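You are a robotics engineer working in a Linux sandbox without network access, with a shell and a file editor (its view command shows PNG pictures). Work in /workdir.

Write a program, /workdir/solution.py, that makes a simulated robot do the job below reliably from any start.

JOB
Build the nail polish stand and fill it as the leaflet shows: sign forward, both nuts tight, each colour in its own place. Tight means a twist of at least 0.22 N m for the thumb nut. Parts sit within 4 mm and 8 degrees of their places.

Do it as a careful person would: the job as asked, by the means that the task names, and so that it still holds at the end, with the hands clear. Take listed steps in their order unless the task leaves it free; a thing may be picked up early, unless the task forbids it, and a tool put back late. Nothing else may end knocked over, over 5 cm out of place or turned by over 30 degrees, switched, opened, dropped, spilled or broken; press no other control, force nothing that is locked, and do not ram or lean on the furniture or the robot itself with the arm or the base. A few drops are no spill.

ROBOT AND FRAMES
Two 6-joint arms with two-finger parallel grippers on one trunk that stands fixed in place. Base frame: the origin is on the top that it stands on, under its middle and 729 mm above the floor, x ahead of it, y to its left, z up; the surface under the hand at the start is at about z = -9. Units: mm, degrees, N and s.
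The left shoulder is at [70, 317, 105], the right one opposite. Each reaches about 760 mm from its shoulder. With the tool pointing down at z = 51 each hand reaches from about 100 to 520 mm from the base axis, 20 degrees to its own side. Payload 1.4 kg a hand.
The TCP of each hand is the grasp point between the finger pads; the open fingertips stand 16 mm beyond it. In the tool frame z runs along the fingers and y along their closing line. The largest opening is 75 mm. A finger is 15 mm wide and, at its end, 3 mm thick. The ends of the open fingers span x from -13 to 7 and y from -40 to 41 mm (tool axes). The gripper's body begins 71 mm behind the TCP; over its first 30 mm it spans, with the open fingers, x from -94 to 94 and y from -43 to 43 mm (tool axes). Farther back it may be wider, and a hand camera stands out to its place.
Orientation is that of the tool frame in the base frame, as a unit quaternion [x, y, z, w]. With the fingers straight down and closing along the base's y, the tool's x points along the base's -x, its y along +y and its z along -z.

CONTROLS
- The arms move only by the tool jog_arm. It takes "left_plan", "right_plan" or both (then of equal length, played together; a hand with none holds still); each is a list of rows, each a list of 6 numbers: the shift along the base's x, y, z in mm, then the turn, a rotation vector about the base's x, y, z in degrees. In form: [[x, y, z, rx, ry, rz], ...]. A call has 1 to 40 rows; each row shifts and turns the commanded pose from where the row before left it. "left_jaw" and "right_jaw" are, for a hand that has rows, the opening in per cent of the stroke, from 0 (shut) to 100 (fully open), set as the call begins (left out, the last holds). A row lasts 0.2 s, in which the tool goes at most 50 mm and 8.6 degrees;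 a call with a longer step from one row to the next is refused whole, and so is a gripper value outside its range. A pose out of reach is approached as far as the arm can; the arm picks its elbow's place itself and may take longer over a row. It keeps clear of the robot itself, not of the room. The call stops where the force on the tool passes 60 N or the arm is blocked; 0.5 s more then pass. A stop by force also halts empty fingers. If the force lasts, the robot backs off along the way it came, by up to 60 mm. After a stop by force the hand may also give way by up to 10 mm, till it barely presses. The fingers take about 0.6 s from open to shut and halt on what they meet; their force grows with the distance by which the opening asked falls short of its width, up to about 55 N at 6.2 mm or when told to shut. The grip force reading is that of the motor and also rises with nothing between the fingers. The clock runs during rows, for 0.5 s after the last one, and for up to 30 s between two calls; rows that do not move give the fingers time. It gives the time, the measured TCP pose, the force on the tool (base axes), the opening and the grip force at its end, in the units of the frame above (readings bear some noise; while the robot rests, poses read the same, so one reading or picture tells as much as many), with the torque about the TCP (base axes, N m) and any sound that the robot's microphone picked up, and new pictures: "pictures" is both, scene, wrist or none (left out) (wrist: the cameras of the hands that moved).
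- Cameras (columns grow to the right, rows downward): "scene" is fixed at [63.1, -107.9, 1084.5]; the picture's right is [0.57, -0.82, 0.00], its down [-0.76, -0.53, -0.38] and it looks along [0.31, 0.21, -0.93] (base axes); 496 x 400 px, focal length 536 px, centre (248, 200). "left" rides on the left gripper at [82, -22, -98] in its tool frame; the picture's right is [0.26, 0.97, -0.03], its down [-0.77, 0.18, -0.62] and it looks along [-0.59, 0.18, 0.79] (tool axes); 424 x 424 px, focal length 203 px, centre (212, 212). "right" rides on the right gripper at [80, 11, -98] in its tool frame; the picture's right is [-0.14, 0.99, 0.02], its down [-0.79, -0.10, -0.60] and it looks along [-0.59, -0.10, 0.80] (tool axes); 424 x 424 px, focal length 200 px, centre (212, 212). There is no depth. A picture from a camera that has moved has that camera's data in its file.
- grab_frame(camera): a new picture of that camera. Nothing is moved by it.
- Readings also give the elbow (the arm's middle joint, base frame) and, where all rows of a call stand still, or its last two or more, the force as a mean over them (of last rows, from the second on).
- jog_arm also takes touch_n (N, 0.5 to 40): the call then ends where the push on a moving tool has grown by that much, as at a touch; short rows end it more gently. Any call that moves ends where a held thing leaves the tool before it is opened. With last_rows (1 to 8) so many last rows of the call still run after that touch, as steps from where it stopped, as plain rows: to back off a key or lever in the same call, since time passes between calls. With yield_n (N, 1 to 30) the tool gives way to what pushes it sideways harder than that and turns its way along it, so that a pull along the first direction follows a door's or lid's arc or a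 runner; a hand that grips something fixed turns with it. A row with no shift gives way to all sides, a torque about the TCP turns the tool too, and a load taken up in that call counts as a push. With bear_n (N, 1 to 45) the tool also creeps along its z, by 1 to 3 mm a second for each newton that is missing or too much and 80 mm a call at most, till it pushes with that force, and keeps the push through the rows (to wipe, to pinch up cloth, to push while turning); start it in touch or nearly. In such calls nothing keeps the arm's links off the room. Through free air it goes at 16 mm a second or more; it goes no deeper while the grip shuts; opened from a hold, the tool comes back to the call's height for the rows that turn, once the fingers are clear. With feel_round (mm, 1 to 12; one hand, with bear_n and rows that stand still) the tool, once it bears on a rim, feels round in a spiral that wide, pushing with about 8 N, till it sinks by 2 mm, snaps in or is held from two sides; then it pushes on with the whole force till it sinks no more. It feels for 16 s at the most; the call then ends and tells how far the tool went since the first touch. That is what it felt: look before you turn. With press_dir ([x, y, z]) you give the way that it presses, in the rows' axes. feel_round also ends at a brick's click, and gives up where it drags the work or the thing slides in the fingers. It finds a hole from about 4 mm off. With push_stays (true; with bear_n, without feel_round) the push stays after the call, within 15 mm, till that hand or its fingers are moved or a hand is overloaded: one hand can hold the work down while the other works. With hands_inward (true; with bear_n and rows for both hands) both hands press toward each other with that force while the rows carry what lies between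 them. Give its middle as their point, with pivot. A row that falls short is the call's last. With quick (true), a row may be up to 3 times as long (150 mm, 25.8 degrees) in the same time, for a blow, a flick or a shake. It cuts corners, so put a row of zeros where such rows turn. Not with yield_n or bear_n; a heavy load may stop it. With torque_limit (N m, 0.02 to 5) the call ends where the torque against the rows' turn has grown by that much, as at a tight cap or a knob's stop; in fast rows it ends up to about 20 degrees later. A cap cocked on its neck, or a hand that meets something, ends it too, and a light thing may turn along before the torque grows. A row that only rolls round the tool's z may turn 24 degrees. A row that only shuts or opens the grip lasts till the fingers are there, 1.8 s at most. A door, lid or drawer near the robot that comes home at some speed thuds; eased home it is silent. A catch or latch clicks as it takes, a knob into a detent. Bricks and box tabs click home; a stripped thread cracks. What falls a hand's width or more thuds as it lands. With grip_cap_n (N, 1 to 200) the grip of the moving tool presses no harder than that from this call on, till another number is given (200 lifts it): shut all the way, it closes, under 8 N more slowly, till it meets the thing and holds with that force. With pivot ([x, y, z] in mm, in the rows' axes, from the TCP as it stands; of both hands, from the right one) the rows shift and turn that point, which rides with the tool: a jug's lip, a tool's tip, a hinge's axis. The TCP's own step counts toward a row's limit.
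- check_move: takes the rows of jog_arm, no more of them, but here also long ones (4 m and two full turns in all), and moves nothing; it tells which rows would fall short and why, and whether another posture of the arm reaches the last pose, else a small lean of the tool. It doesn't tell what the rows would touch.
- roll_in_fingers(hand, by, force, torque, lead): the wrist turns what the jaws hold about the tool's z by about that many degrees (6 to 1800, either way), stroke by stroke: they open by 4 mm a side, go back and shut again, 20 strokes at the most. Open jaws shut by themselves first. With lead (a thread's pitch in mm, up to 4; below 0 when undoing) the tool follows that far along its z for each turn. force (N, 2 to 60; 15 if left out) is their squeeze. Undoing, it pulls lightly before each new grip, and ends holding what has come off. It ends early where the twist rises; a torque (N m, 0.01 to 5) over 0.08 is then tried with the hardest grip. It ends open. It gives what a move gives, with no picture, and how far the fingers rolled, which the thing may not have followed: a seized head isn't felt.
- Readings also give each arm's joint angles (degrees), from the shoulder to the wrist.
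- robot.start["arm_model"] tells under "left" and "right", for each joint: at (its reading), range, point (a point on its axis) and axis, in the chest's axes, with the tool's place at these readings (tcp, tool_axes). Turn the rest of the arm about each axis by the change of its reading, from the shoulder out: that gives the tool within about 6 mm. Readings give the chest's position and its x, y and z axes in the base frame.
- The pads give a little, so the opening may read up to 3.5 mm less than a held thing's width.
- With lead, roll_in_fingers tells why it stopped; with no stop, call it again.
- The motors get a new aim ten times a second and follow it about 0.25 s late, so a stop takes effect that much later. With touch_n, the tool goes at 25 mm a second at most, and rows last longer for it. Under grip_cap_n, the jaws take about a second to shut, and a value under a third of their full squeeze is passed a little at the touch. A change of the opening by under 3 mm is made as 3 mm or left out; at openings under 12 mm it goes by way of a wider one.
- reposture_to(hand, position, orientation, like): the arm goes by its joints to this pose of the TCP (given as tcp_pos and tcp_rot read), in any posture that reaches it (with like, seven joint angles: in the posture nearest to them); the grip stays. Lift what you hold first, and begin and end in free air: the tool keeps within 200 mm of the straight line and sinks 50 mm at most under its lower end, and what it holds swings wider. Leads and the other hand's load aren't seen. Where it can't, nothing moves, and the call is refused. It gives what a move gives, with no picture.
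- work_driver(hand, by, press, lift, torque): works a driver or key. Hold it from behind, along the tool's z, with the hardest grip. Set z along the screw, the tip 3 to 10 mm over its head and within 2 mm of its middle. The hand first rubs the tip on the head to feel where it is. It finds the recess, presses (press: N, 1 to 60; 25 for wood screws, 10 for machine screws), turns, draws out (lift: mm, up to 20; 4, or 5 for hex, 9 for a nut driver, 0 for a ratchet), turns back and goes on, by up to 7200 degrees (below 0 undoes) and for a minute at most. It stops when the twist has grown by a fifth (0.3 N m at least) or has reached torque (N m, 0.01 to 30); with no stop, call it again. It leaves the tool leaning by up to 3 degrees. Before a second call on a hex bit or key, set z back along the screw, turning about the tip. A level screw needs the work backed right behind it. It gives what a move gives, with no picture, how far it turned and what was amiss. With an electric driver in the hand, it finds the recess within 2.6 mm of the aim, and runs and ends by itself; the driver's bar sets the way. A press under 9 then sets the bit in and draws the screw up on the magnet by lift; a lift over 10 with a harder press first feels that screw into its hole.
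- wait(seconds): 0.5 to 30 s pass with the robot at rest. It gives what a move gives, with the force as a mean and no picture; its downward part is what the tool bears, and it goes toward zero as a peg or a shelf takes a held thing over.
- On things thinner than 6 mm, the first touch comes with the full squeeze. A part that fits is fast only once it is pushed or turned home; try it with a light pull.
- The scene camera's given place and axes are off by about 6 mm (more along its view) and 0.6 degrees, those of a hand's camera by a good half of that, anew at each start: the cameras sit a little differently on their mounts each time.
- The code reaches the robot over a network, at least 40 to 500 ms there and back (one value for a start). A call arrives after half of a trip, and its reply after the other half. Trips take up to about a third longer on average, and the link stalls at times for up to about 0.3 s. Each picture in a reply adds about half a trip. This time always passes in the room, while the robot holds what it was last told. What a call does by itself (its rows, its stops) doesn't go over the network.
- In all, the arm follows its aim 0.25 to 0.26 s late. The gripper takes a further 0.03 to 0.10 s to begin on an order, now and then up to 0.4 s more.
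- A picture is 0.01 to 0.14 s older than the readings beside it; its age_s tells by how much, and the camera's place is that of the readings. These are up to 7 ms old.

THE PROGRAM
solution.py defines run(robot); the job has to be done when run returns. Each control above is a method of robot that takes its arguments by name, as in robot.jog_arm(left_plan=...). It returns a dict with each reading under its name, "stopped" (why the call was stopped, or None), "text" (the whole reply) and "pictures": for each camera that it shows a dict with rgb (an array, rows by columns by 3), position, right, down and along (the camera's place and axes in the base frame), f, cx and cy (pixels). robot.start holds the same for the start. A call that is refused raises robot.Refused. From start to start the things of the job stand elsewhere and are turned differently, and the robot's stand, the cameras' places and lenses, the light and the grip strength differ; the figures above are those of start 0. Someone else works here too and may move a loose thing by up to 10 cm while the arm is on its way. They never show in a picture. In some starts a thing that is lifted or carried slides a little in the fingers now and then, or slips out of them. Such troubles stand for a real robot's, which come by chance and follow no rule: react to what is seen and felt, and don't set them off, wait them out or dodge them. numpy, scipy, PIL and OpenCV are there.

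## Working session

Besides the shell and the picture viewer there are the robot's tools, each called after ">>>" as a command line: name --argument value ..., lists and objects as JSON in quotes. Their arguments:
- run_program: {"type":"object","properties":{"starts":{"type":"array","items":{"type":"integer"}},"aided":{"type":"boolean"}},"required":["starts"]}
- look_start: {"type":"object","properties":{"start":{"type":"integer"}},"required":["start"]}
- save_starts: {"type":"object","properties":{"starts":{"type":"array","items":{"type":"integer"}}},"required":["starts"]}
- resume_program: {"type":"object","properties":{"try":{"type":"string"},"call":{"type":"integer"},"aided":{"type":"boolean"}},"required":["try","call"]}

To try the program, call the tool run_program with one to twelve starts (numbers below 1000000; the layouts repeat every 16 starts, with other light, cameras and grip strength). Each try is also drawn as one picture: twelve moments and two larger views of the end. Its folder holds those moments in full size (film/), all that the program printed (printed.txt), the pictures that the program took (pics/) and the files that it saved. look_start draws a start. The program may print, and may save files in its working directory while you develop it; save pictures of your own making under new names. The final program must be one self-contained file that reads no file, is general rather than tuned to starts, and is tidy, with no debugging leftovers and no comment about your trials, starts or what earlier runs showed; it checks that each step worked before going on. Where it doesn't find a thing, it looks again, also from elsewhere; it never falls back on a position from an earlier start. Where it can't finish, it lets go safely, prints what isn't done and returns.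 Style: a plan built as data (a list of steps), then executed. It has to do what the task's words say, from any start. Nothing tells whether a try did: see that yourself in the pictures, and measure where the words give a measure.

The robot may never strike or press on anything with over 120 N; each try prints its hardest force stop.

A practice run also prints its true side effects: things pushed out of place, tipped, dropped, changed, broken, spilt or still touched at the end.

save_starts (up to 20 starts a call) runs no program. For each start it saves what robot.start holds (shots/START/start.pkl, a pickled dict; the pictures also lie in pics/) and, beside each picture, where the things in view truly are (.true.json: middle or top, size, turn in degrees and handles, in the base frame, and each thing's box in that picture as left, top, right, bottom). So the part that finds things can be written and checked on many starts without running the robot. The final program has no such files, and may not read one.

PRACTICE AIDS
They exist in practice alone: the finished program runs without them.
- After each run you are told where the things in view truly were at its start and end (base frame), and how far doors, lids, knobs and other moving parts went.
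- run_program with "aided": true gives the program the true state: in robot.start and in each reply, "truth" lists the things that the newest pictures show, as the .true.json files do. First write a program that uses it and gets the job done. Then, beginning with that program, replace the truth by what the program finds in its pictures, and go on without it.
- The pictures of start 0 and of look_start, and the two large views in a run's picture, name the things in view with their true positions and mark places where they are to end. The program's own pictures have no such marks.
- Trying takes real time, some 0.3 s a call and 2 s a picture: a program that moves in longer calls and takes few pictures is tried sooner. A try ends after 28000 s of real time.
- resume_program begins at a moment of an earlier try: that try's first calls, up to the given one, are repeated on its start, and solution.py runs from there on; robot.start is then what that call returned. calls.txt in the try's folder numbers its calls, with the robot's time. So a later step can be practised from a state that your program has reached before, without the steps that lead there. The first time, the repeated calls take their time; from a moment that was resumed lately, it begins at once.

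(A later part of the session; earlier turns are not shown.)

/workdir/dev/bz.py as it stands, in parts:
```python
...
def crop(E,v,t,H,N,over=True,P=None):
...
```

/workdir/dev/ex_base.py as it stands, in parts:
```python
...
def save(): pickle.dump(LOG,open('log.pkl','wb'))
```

View /tmp/a.png

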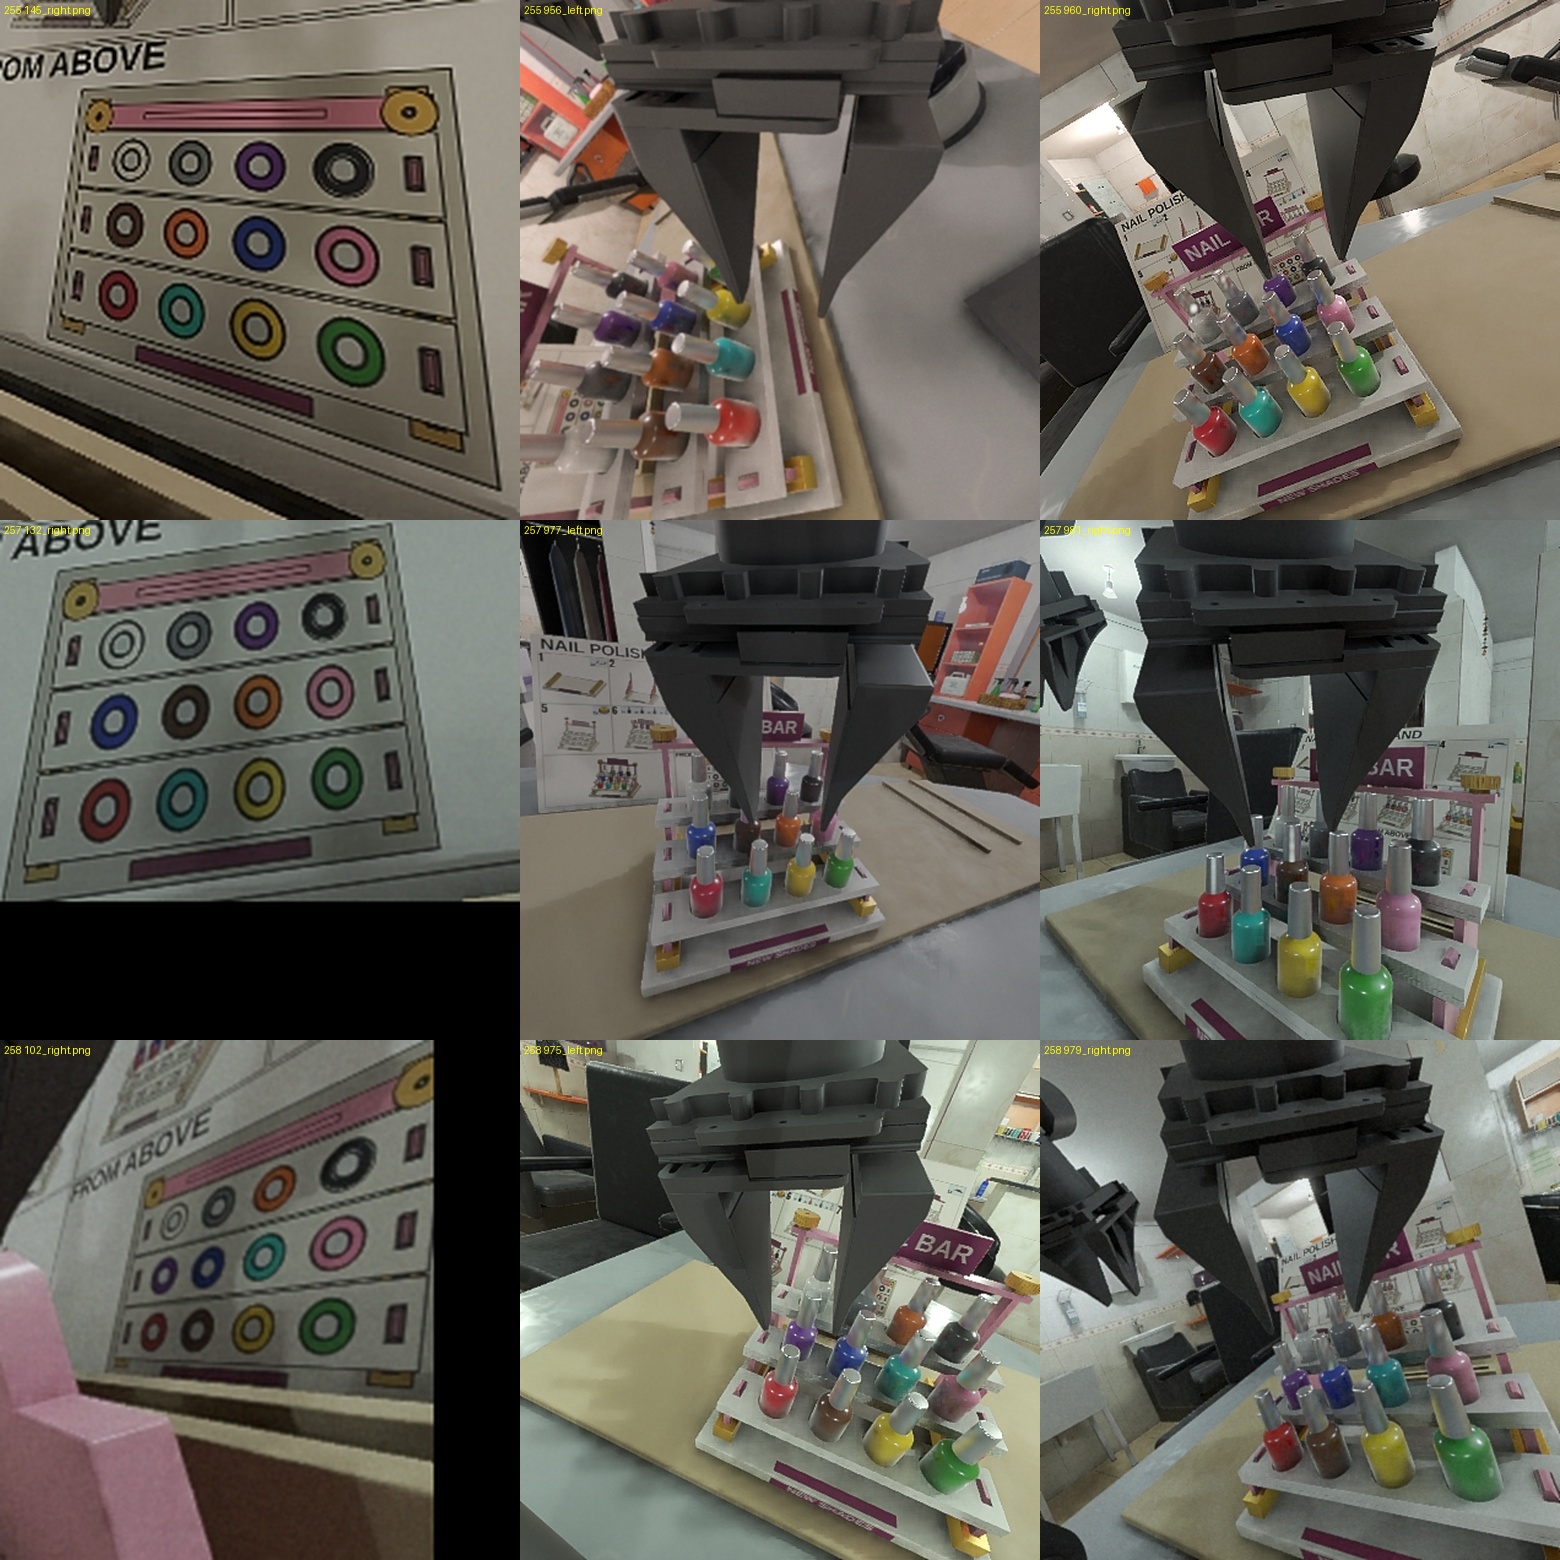

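View /tmp/b.png

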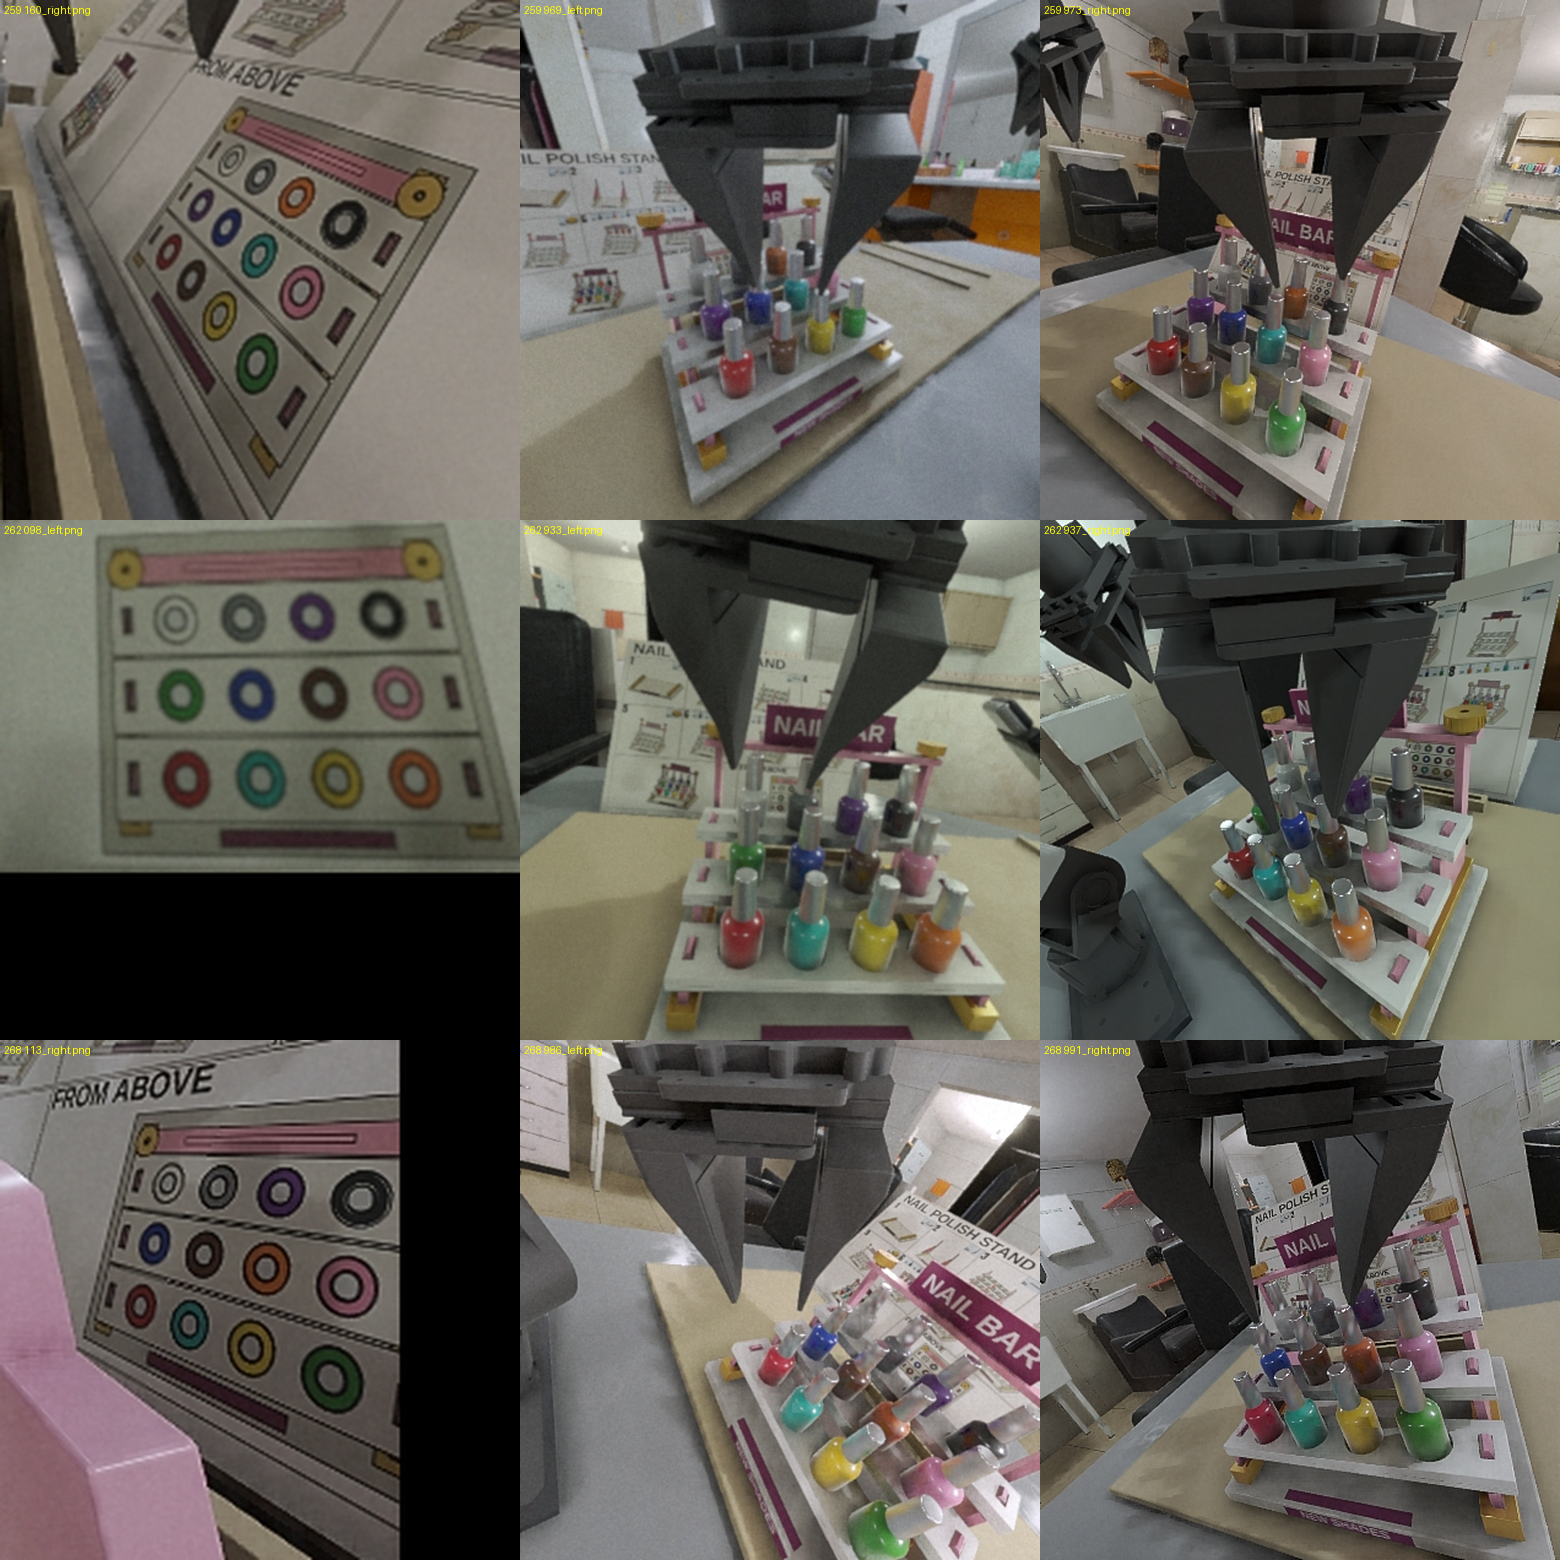

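View /tmp/c.png

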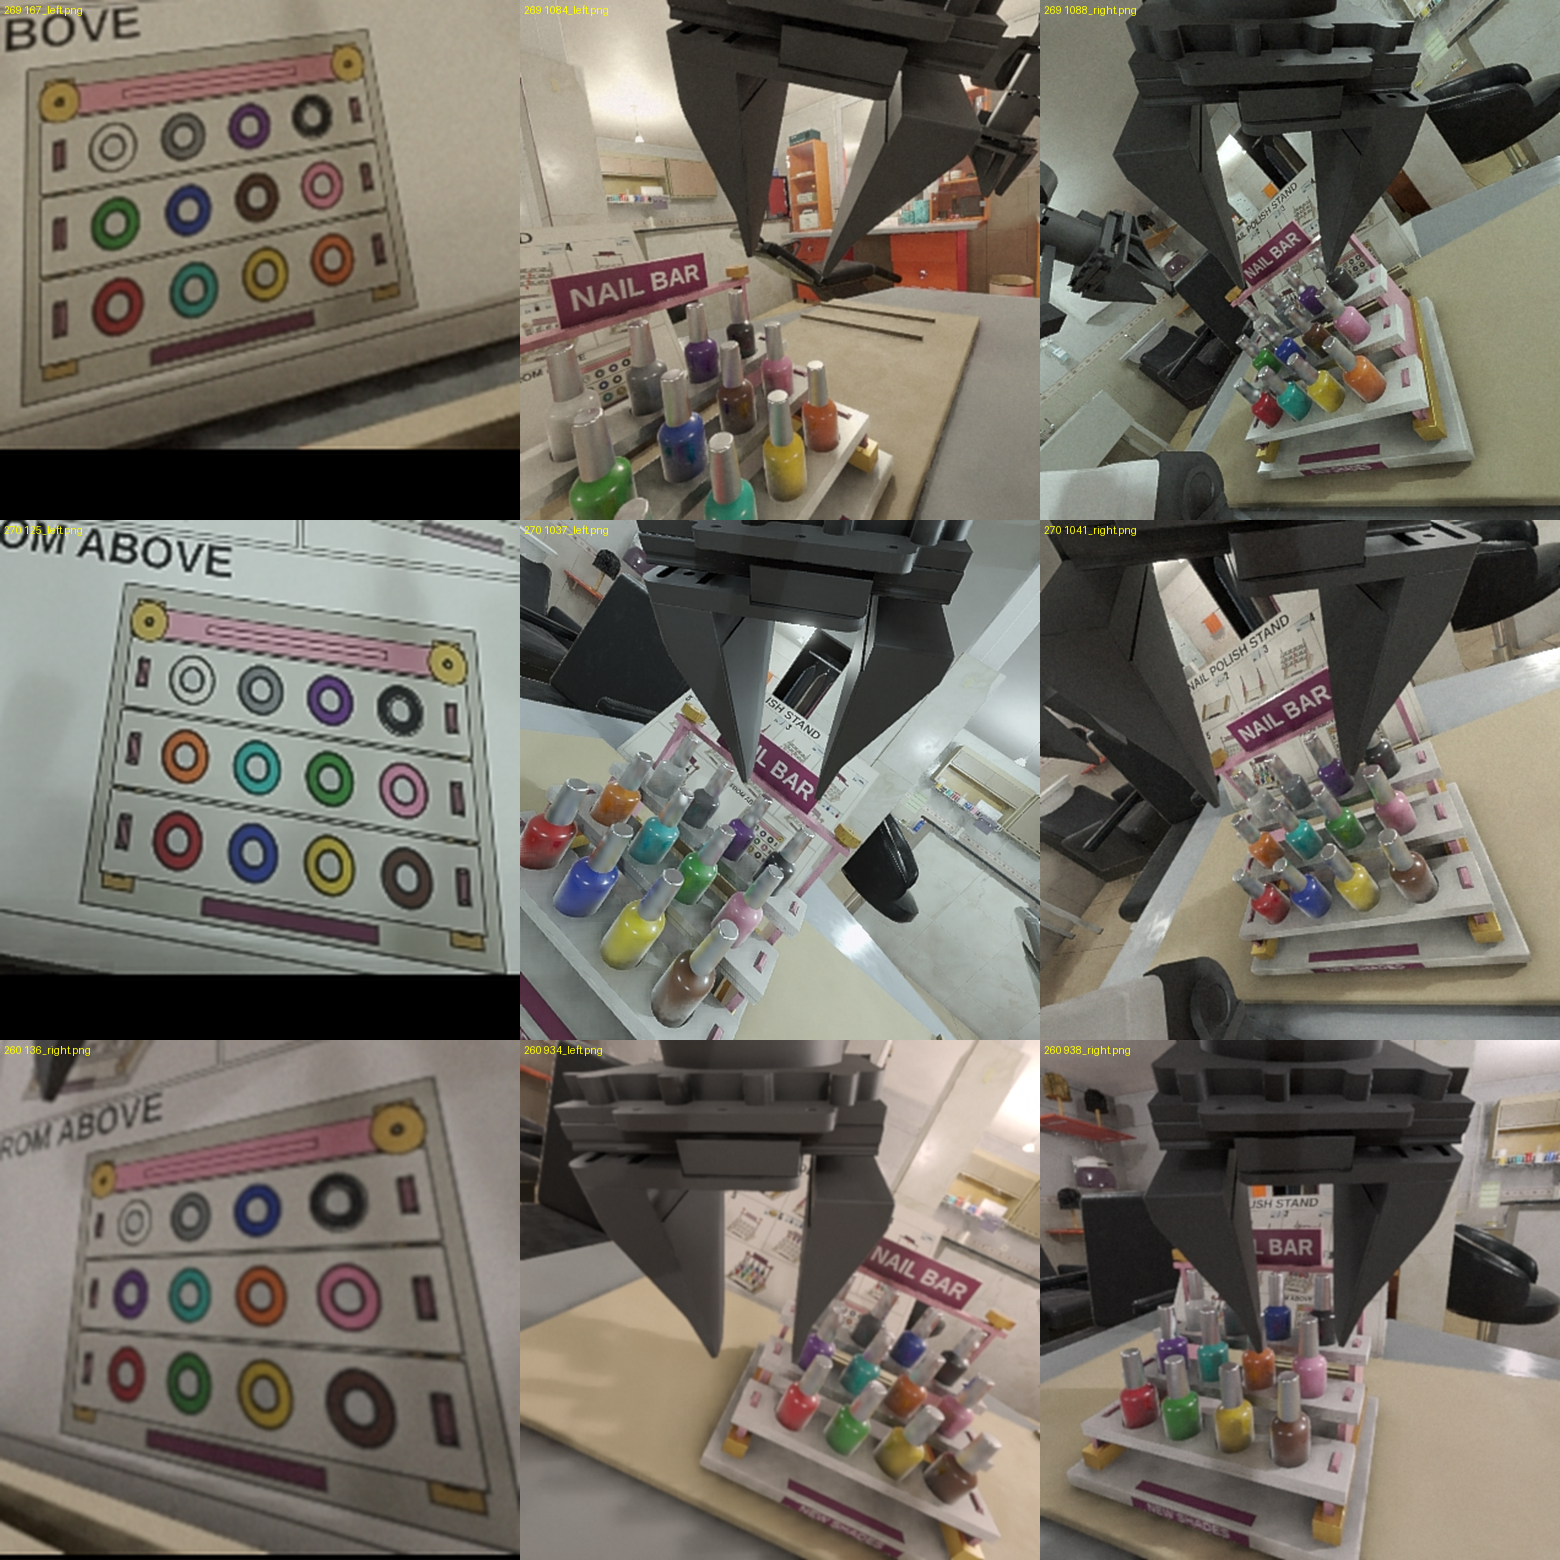

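View /tmp/d.png

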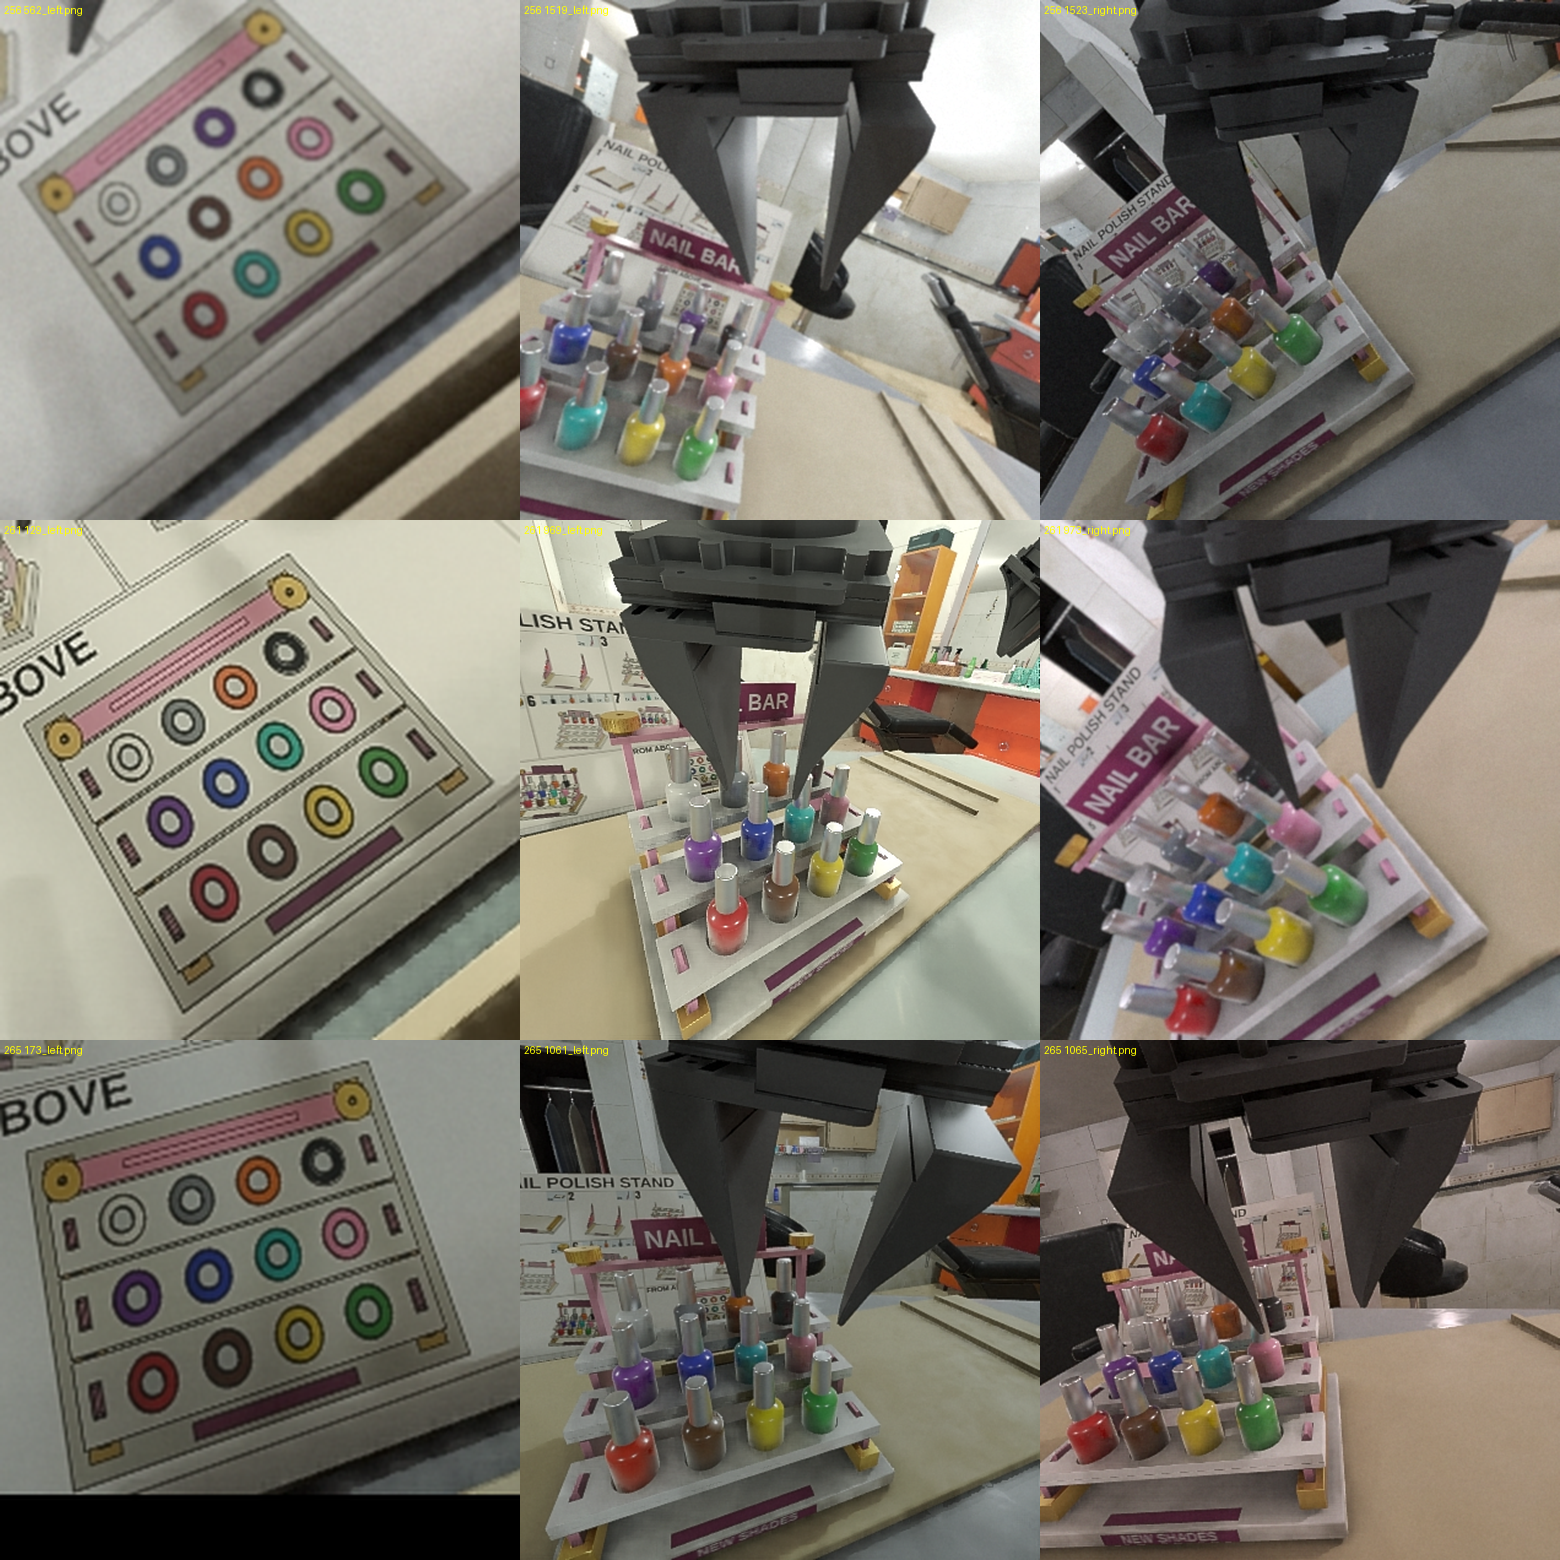

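```bash
cd /workdir && python - <<'E'
import glob
from PIL import Image, ImageDraw
ss=[255,256,257,258,259,260,261,262,265,268,269,270]
im=Image.new('RGB',(496*4,400*3+496))
for i,s in enumerate(ss):
    a=Image.open(sorted(glob.glob(f'runs/043_start{s}/film/*.png'))[-1]).convert('RGB').resize((496,400))
    ImageDraw.Draw(a).text((4,4),str(s),fill=(255,255,0)); im.paste(a,(i%4*496,i//4*400))
for j,f in enumerate(['257/pics/977_left','257/pics/972_left','260/pics/925_left','260/pics/929_right']):
    a=Image.open(f'runs/043_start{f}.png').convert('RGB').rotate(180)
    if j==0: a=a.crop((90,150,260,320))
    a=a.resize((496,496),Image.LANCZOS)
    ImageDraw.Draw(a).text((4,4),f,fill=(255,255,0)); im.paste(a,(j*496,1200))
im.save('/tmp/e.png')
E
for s in 255 256 257 258 259 260 261 262 265 268 269 270; do echo "== $s"; cat runs/043_start$s/printed.txt; cmp solution.py runs/043_start$s/solution.py; done; grep -nE "open\(|pickle|truth|np\.load|imwrite|imread|\.save\(" solution.py; grep -nE "^(import|from) " solution.py
```

```text
== 255
A nut is tight at 0.42 N m.
A nut is tight at 0.42 N m.
The stand is built and filled.
== 256
Trying to find the parts: a side is nowhere to be seen.
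A nut is tight at 0.50 N m.
A nut is tight at 0.43 N m.
Trying to fill pocket 4 of the middle row: the left hand does not get there.
Trying to fill pocket 4 of the middle row: left hand would fall short: row 6 (row 6: the arm would meet the robot's body; short by 6.0 mm and 0.0 degrees; no clear posture reaches the last pose from here; it does with the tool turned by [-28.0, 0.0, 11.0] degrees about the base axes).
Trying to fill pocket 4 of the middle row: left hand would fall short: row 5 (row 5: the arm would meet the robot's body; short by 6.0 mm and 0.0 degrees; no clear posture reaches the last pose from here; it does with the tool turned by [-30.0, -3.0, 1.0] degrees about the base axes).
Trying to fill pocket 1 of the front row: the bottle does not go in.
Trying to fill pocket 1 of the front row: the bottle does not go in.
Trying to fill pocket 2 of the front row: the bottle does not go in.
The stand is built and filled.
== 257
A nut is tight at 0.38 N m.
A nut is tight at 0.47 N m.
The stand is built and filled.
== 258
Trying to fit the left side: right hand would fall short: row 9, 10, 11 (row 9: the arm would meet the other arm; short by 7.0 mm and 0.0 degrees; no clear posture reaches the last pose from here; it does with the tool turned by [0.0, 15.0, 1.0] degrees about the base axes).
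A nut is tight at 0.38 N m.
A nut is tight at 0.38 N m.
The stand is built and filled.
== 259
Trying to fit the right side: the side slipped in the fingers.
A nut is tight at 0.49 N m.
A nut is tight at 0.56 N m.
The stand is built and filled.
== 260
A nut is tight at 0.40 N m.
A nut is tight at 0.46 N m.
Trying to check the filled stand: a bottle is not in its place.
The stand is built and filled.
== 261
A nut is tight at 0.43 N m.
A nut is tight at 0.39 N m.
Trying to check the filled stand: a bottle is not in its place.
The stand is built and filled.
== 262
A nut is tight at 0.43 N m.
A nut is tight at 0.43 N m.
The stand is built and filled.
== 265
A nut is tight at 0.39 N m.
A nut is tight at 0.39 N m.
Trying to fill pocket 4 of the front row: a bottle is not where it was.
The stand is built and filled.
== 268
A nut is tight at 0.44 N m.
A nut is tight at 0.46 N m.
The stand is built and filled.
== 269
Trying to fit the left side: the right arm has no free way.
Trying to fit the left side: the right arm has no free way.
A nut is tight at 0.45 N m.
A nut is tight at 0.51 N m.
The stand is built and filled.
== 270
A nut is tight at 0.38 N m.
A nut is tight at 0.41 N m.
The stand is built and filled.
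8:import collections
9:import contextlib
10:import functools
11:import itertools
12:import math
14:import cv2
15:import numpy as np
16:from scipy import linalg, ndimage, optimize, sparse, spatial
17:from scipy.spatial.transform import Rotation
```

View /tmp/e.png

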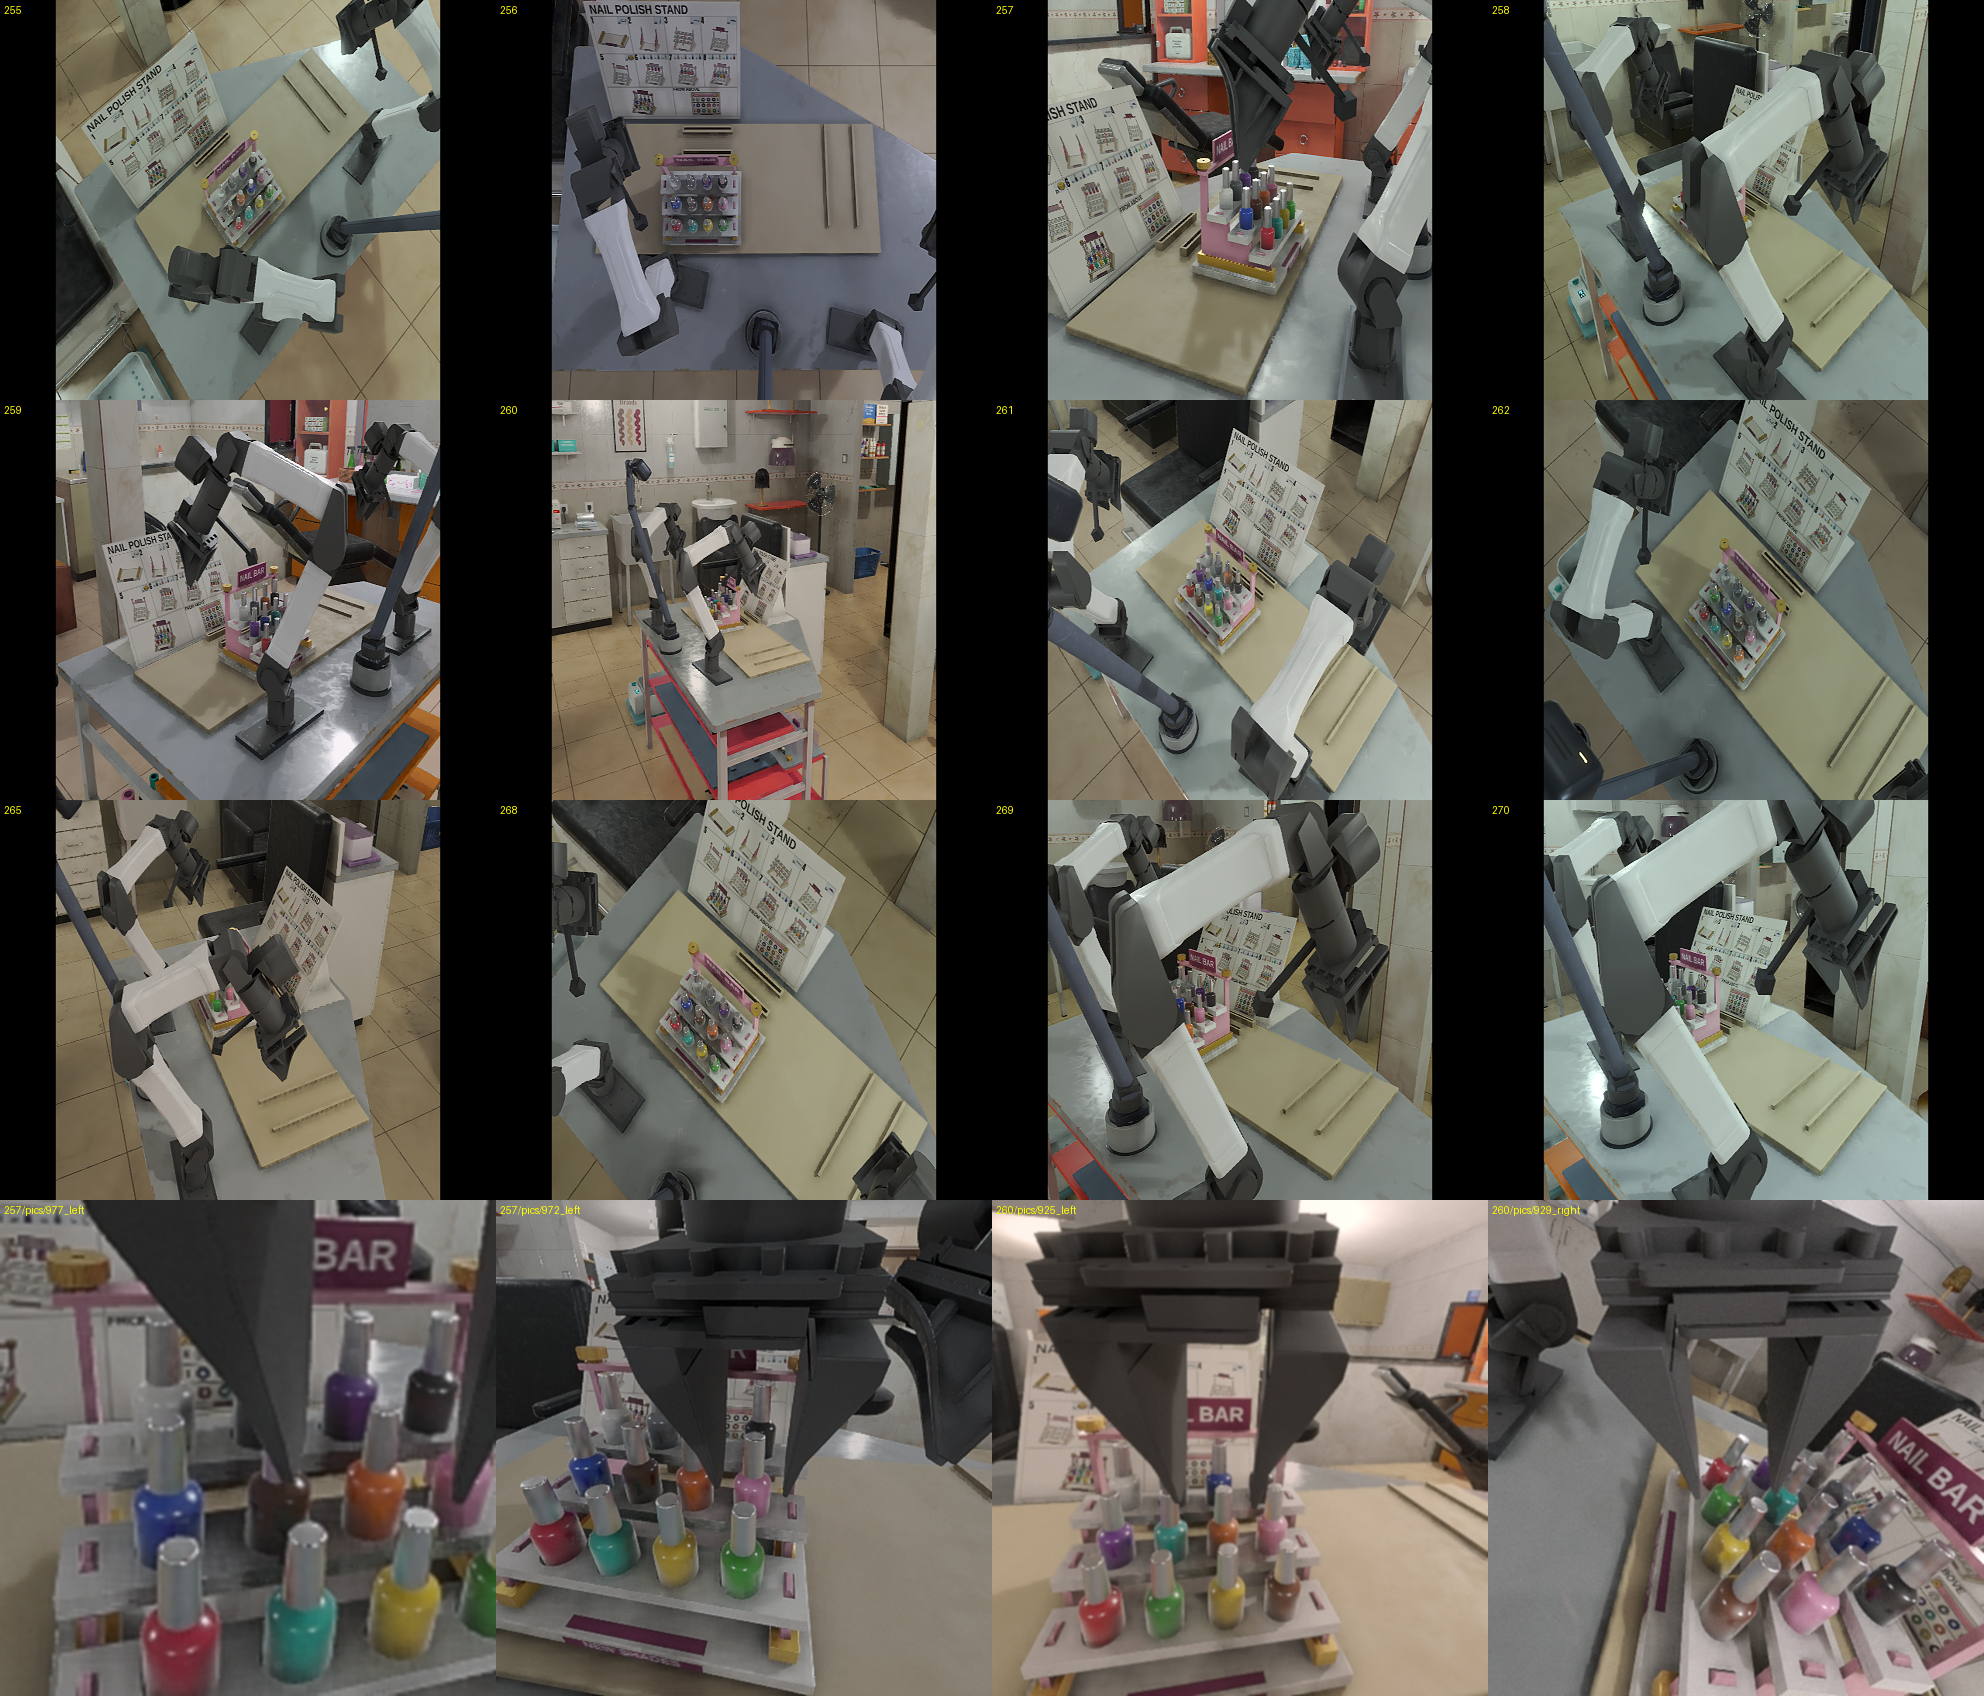

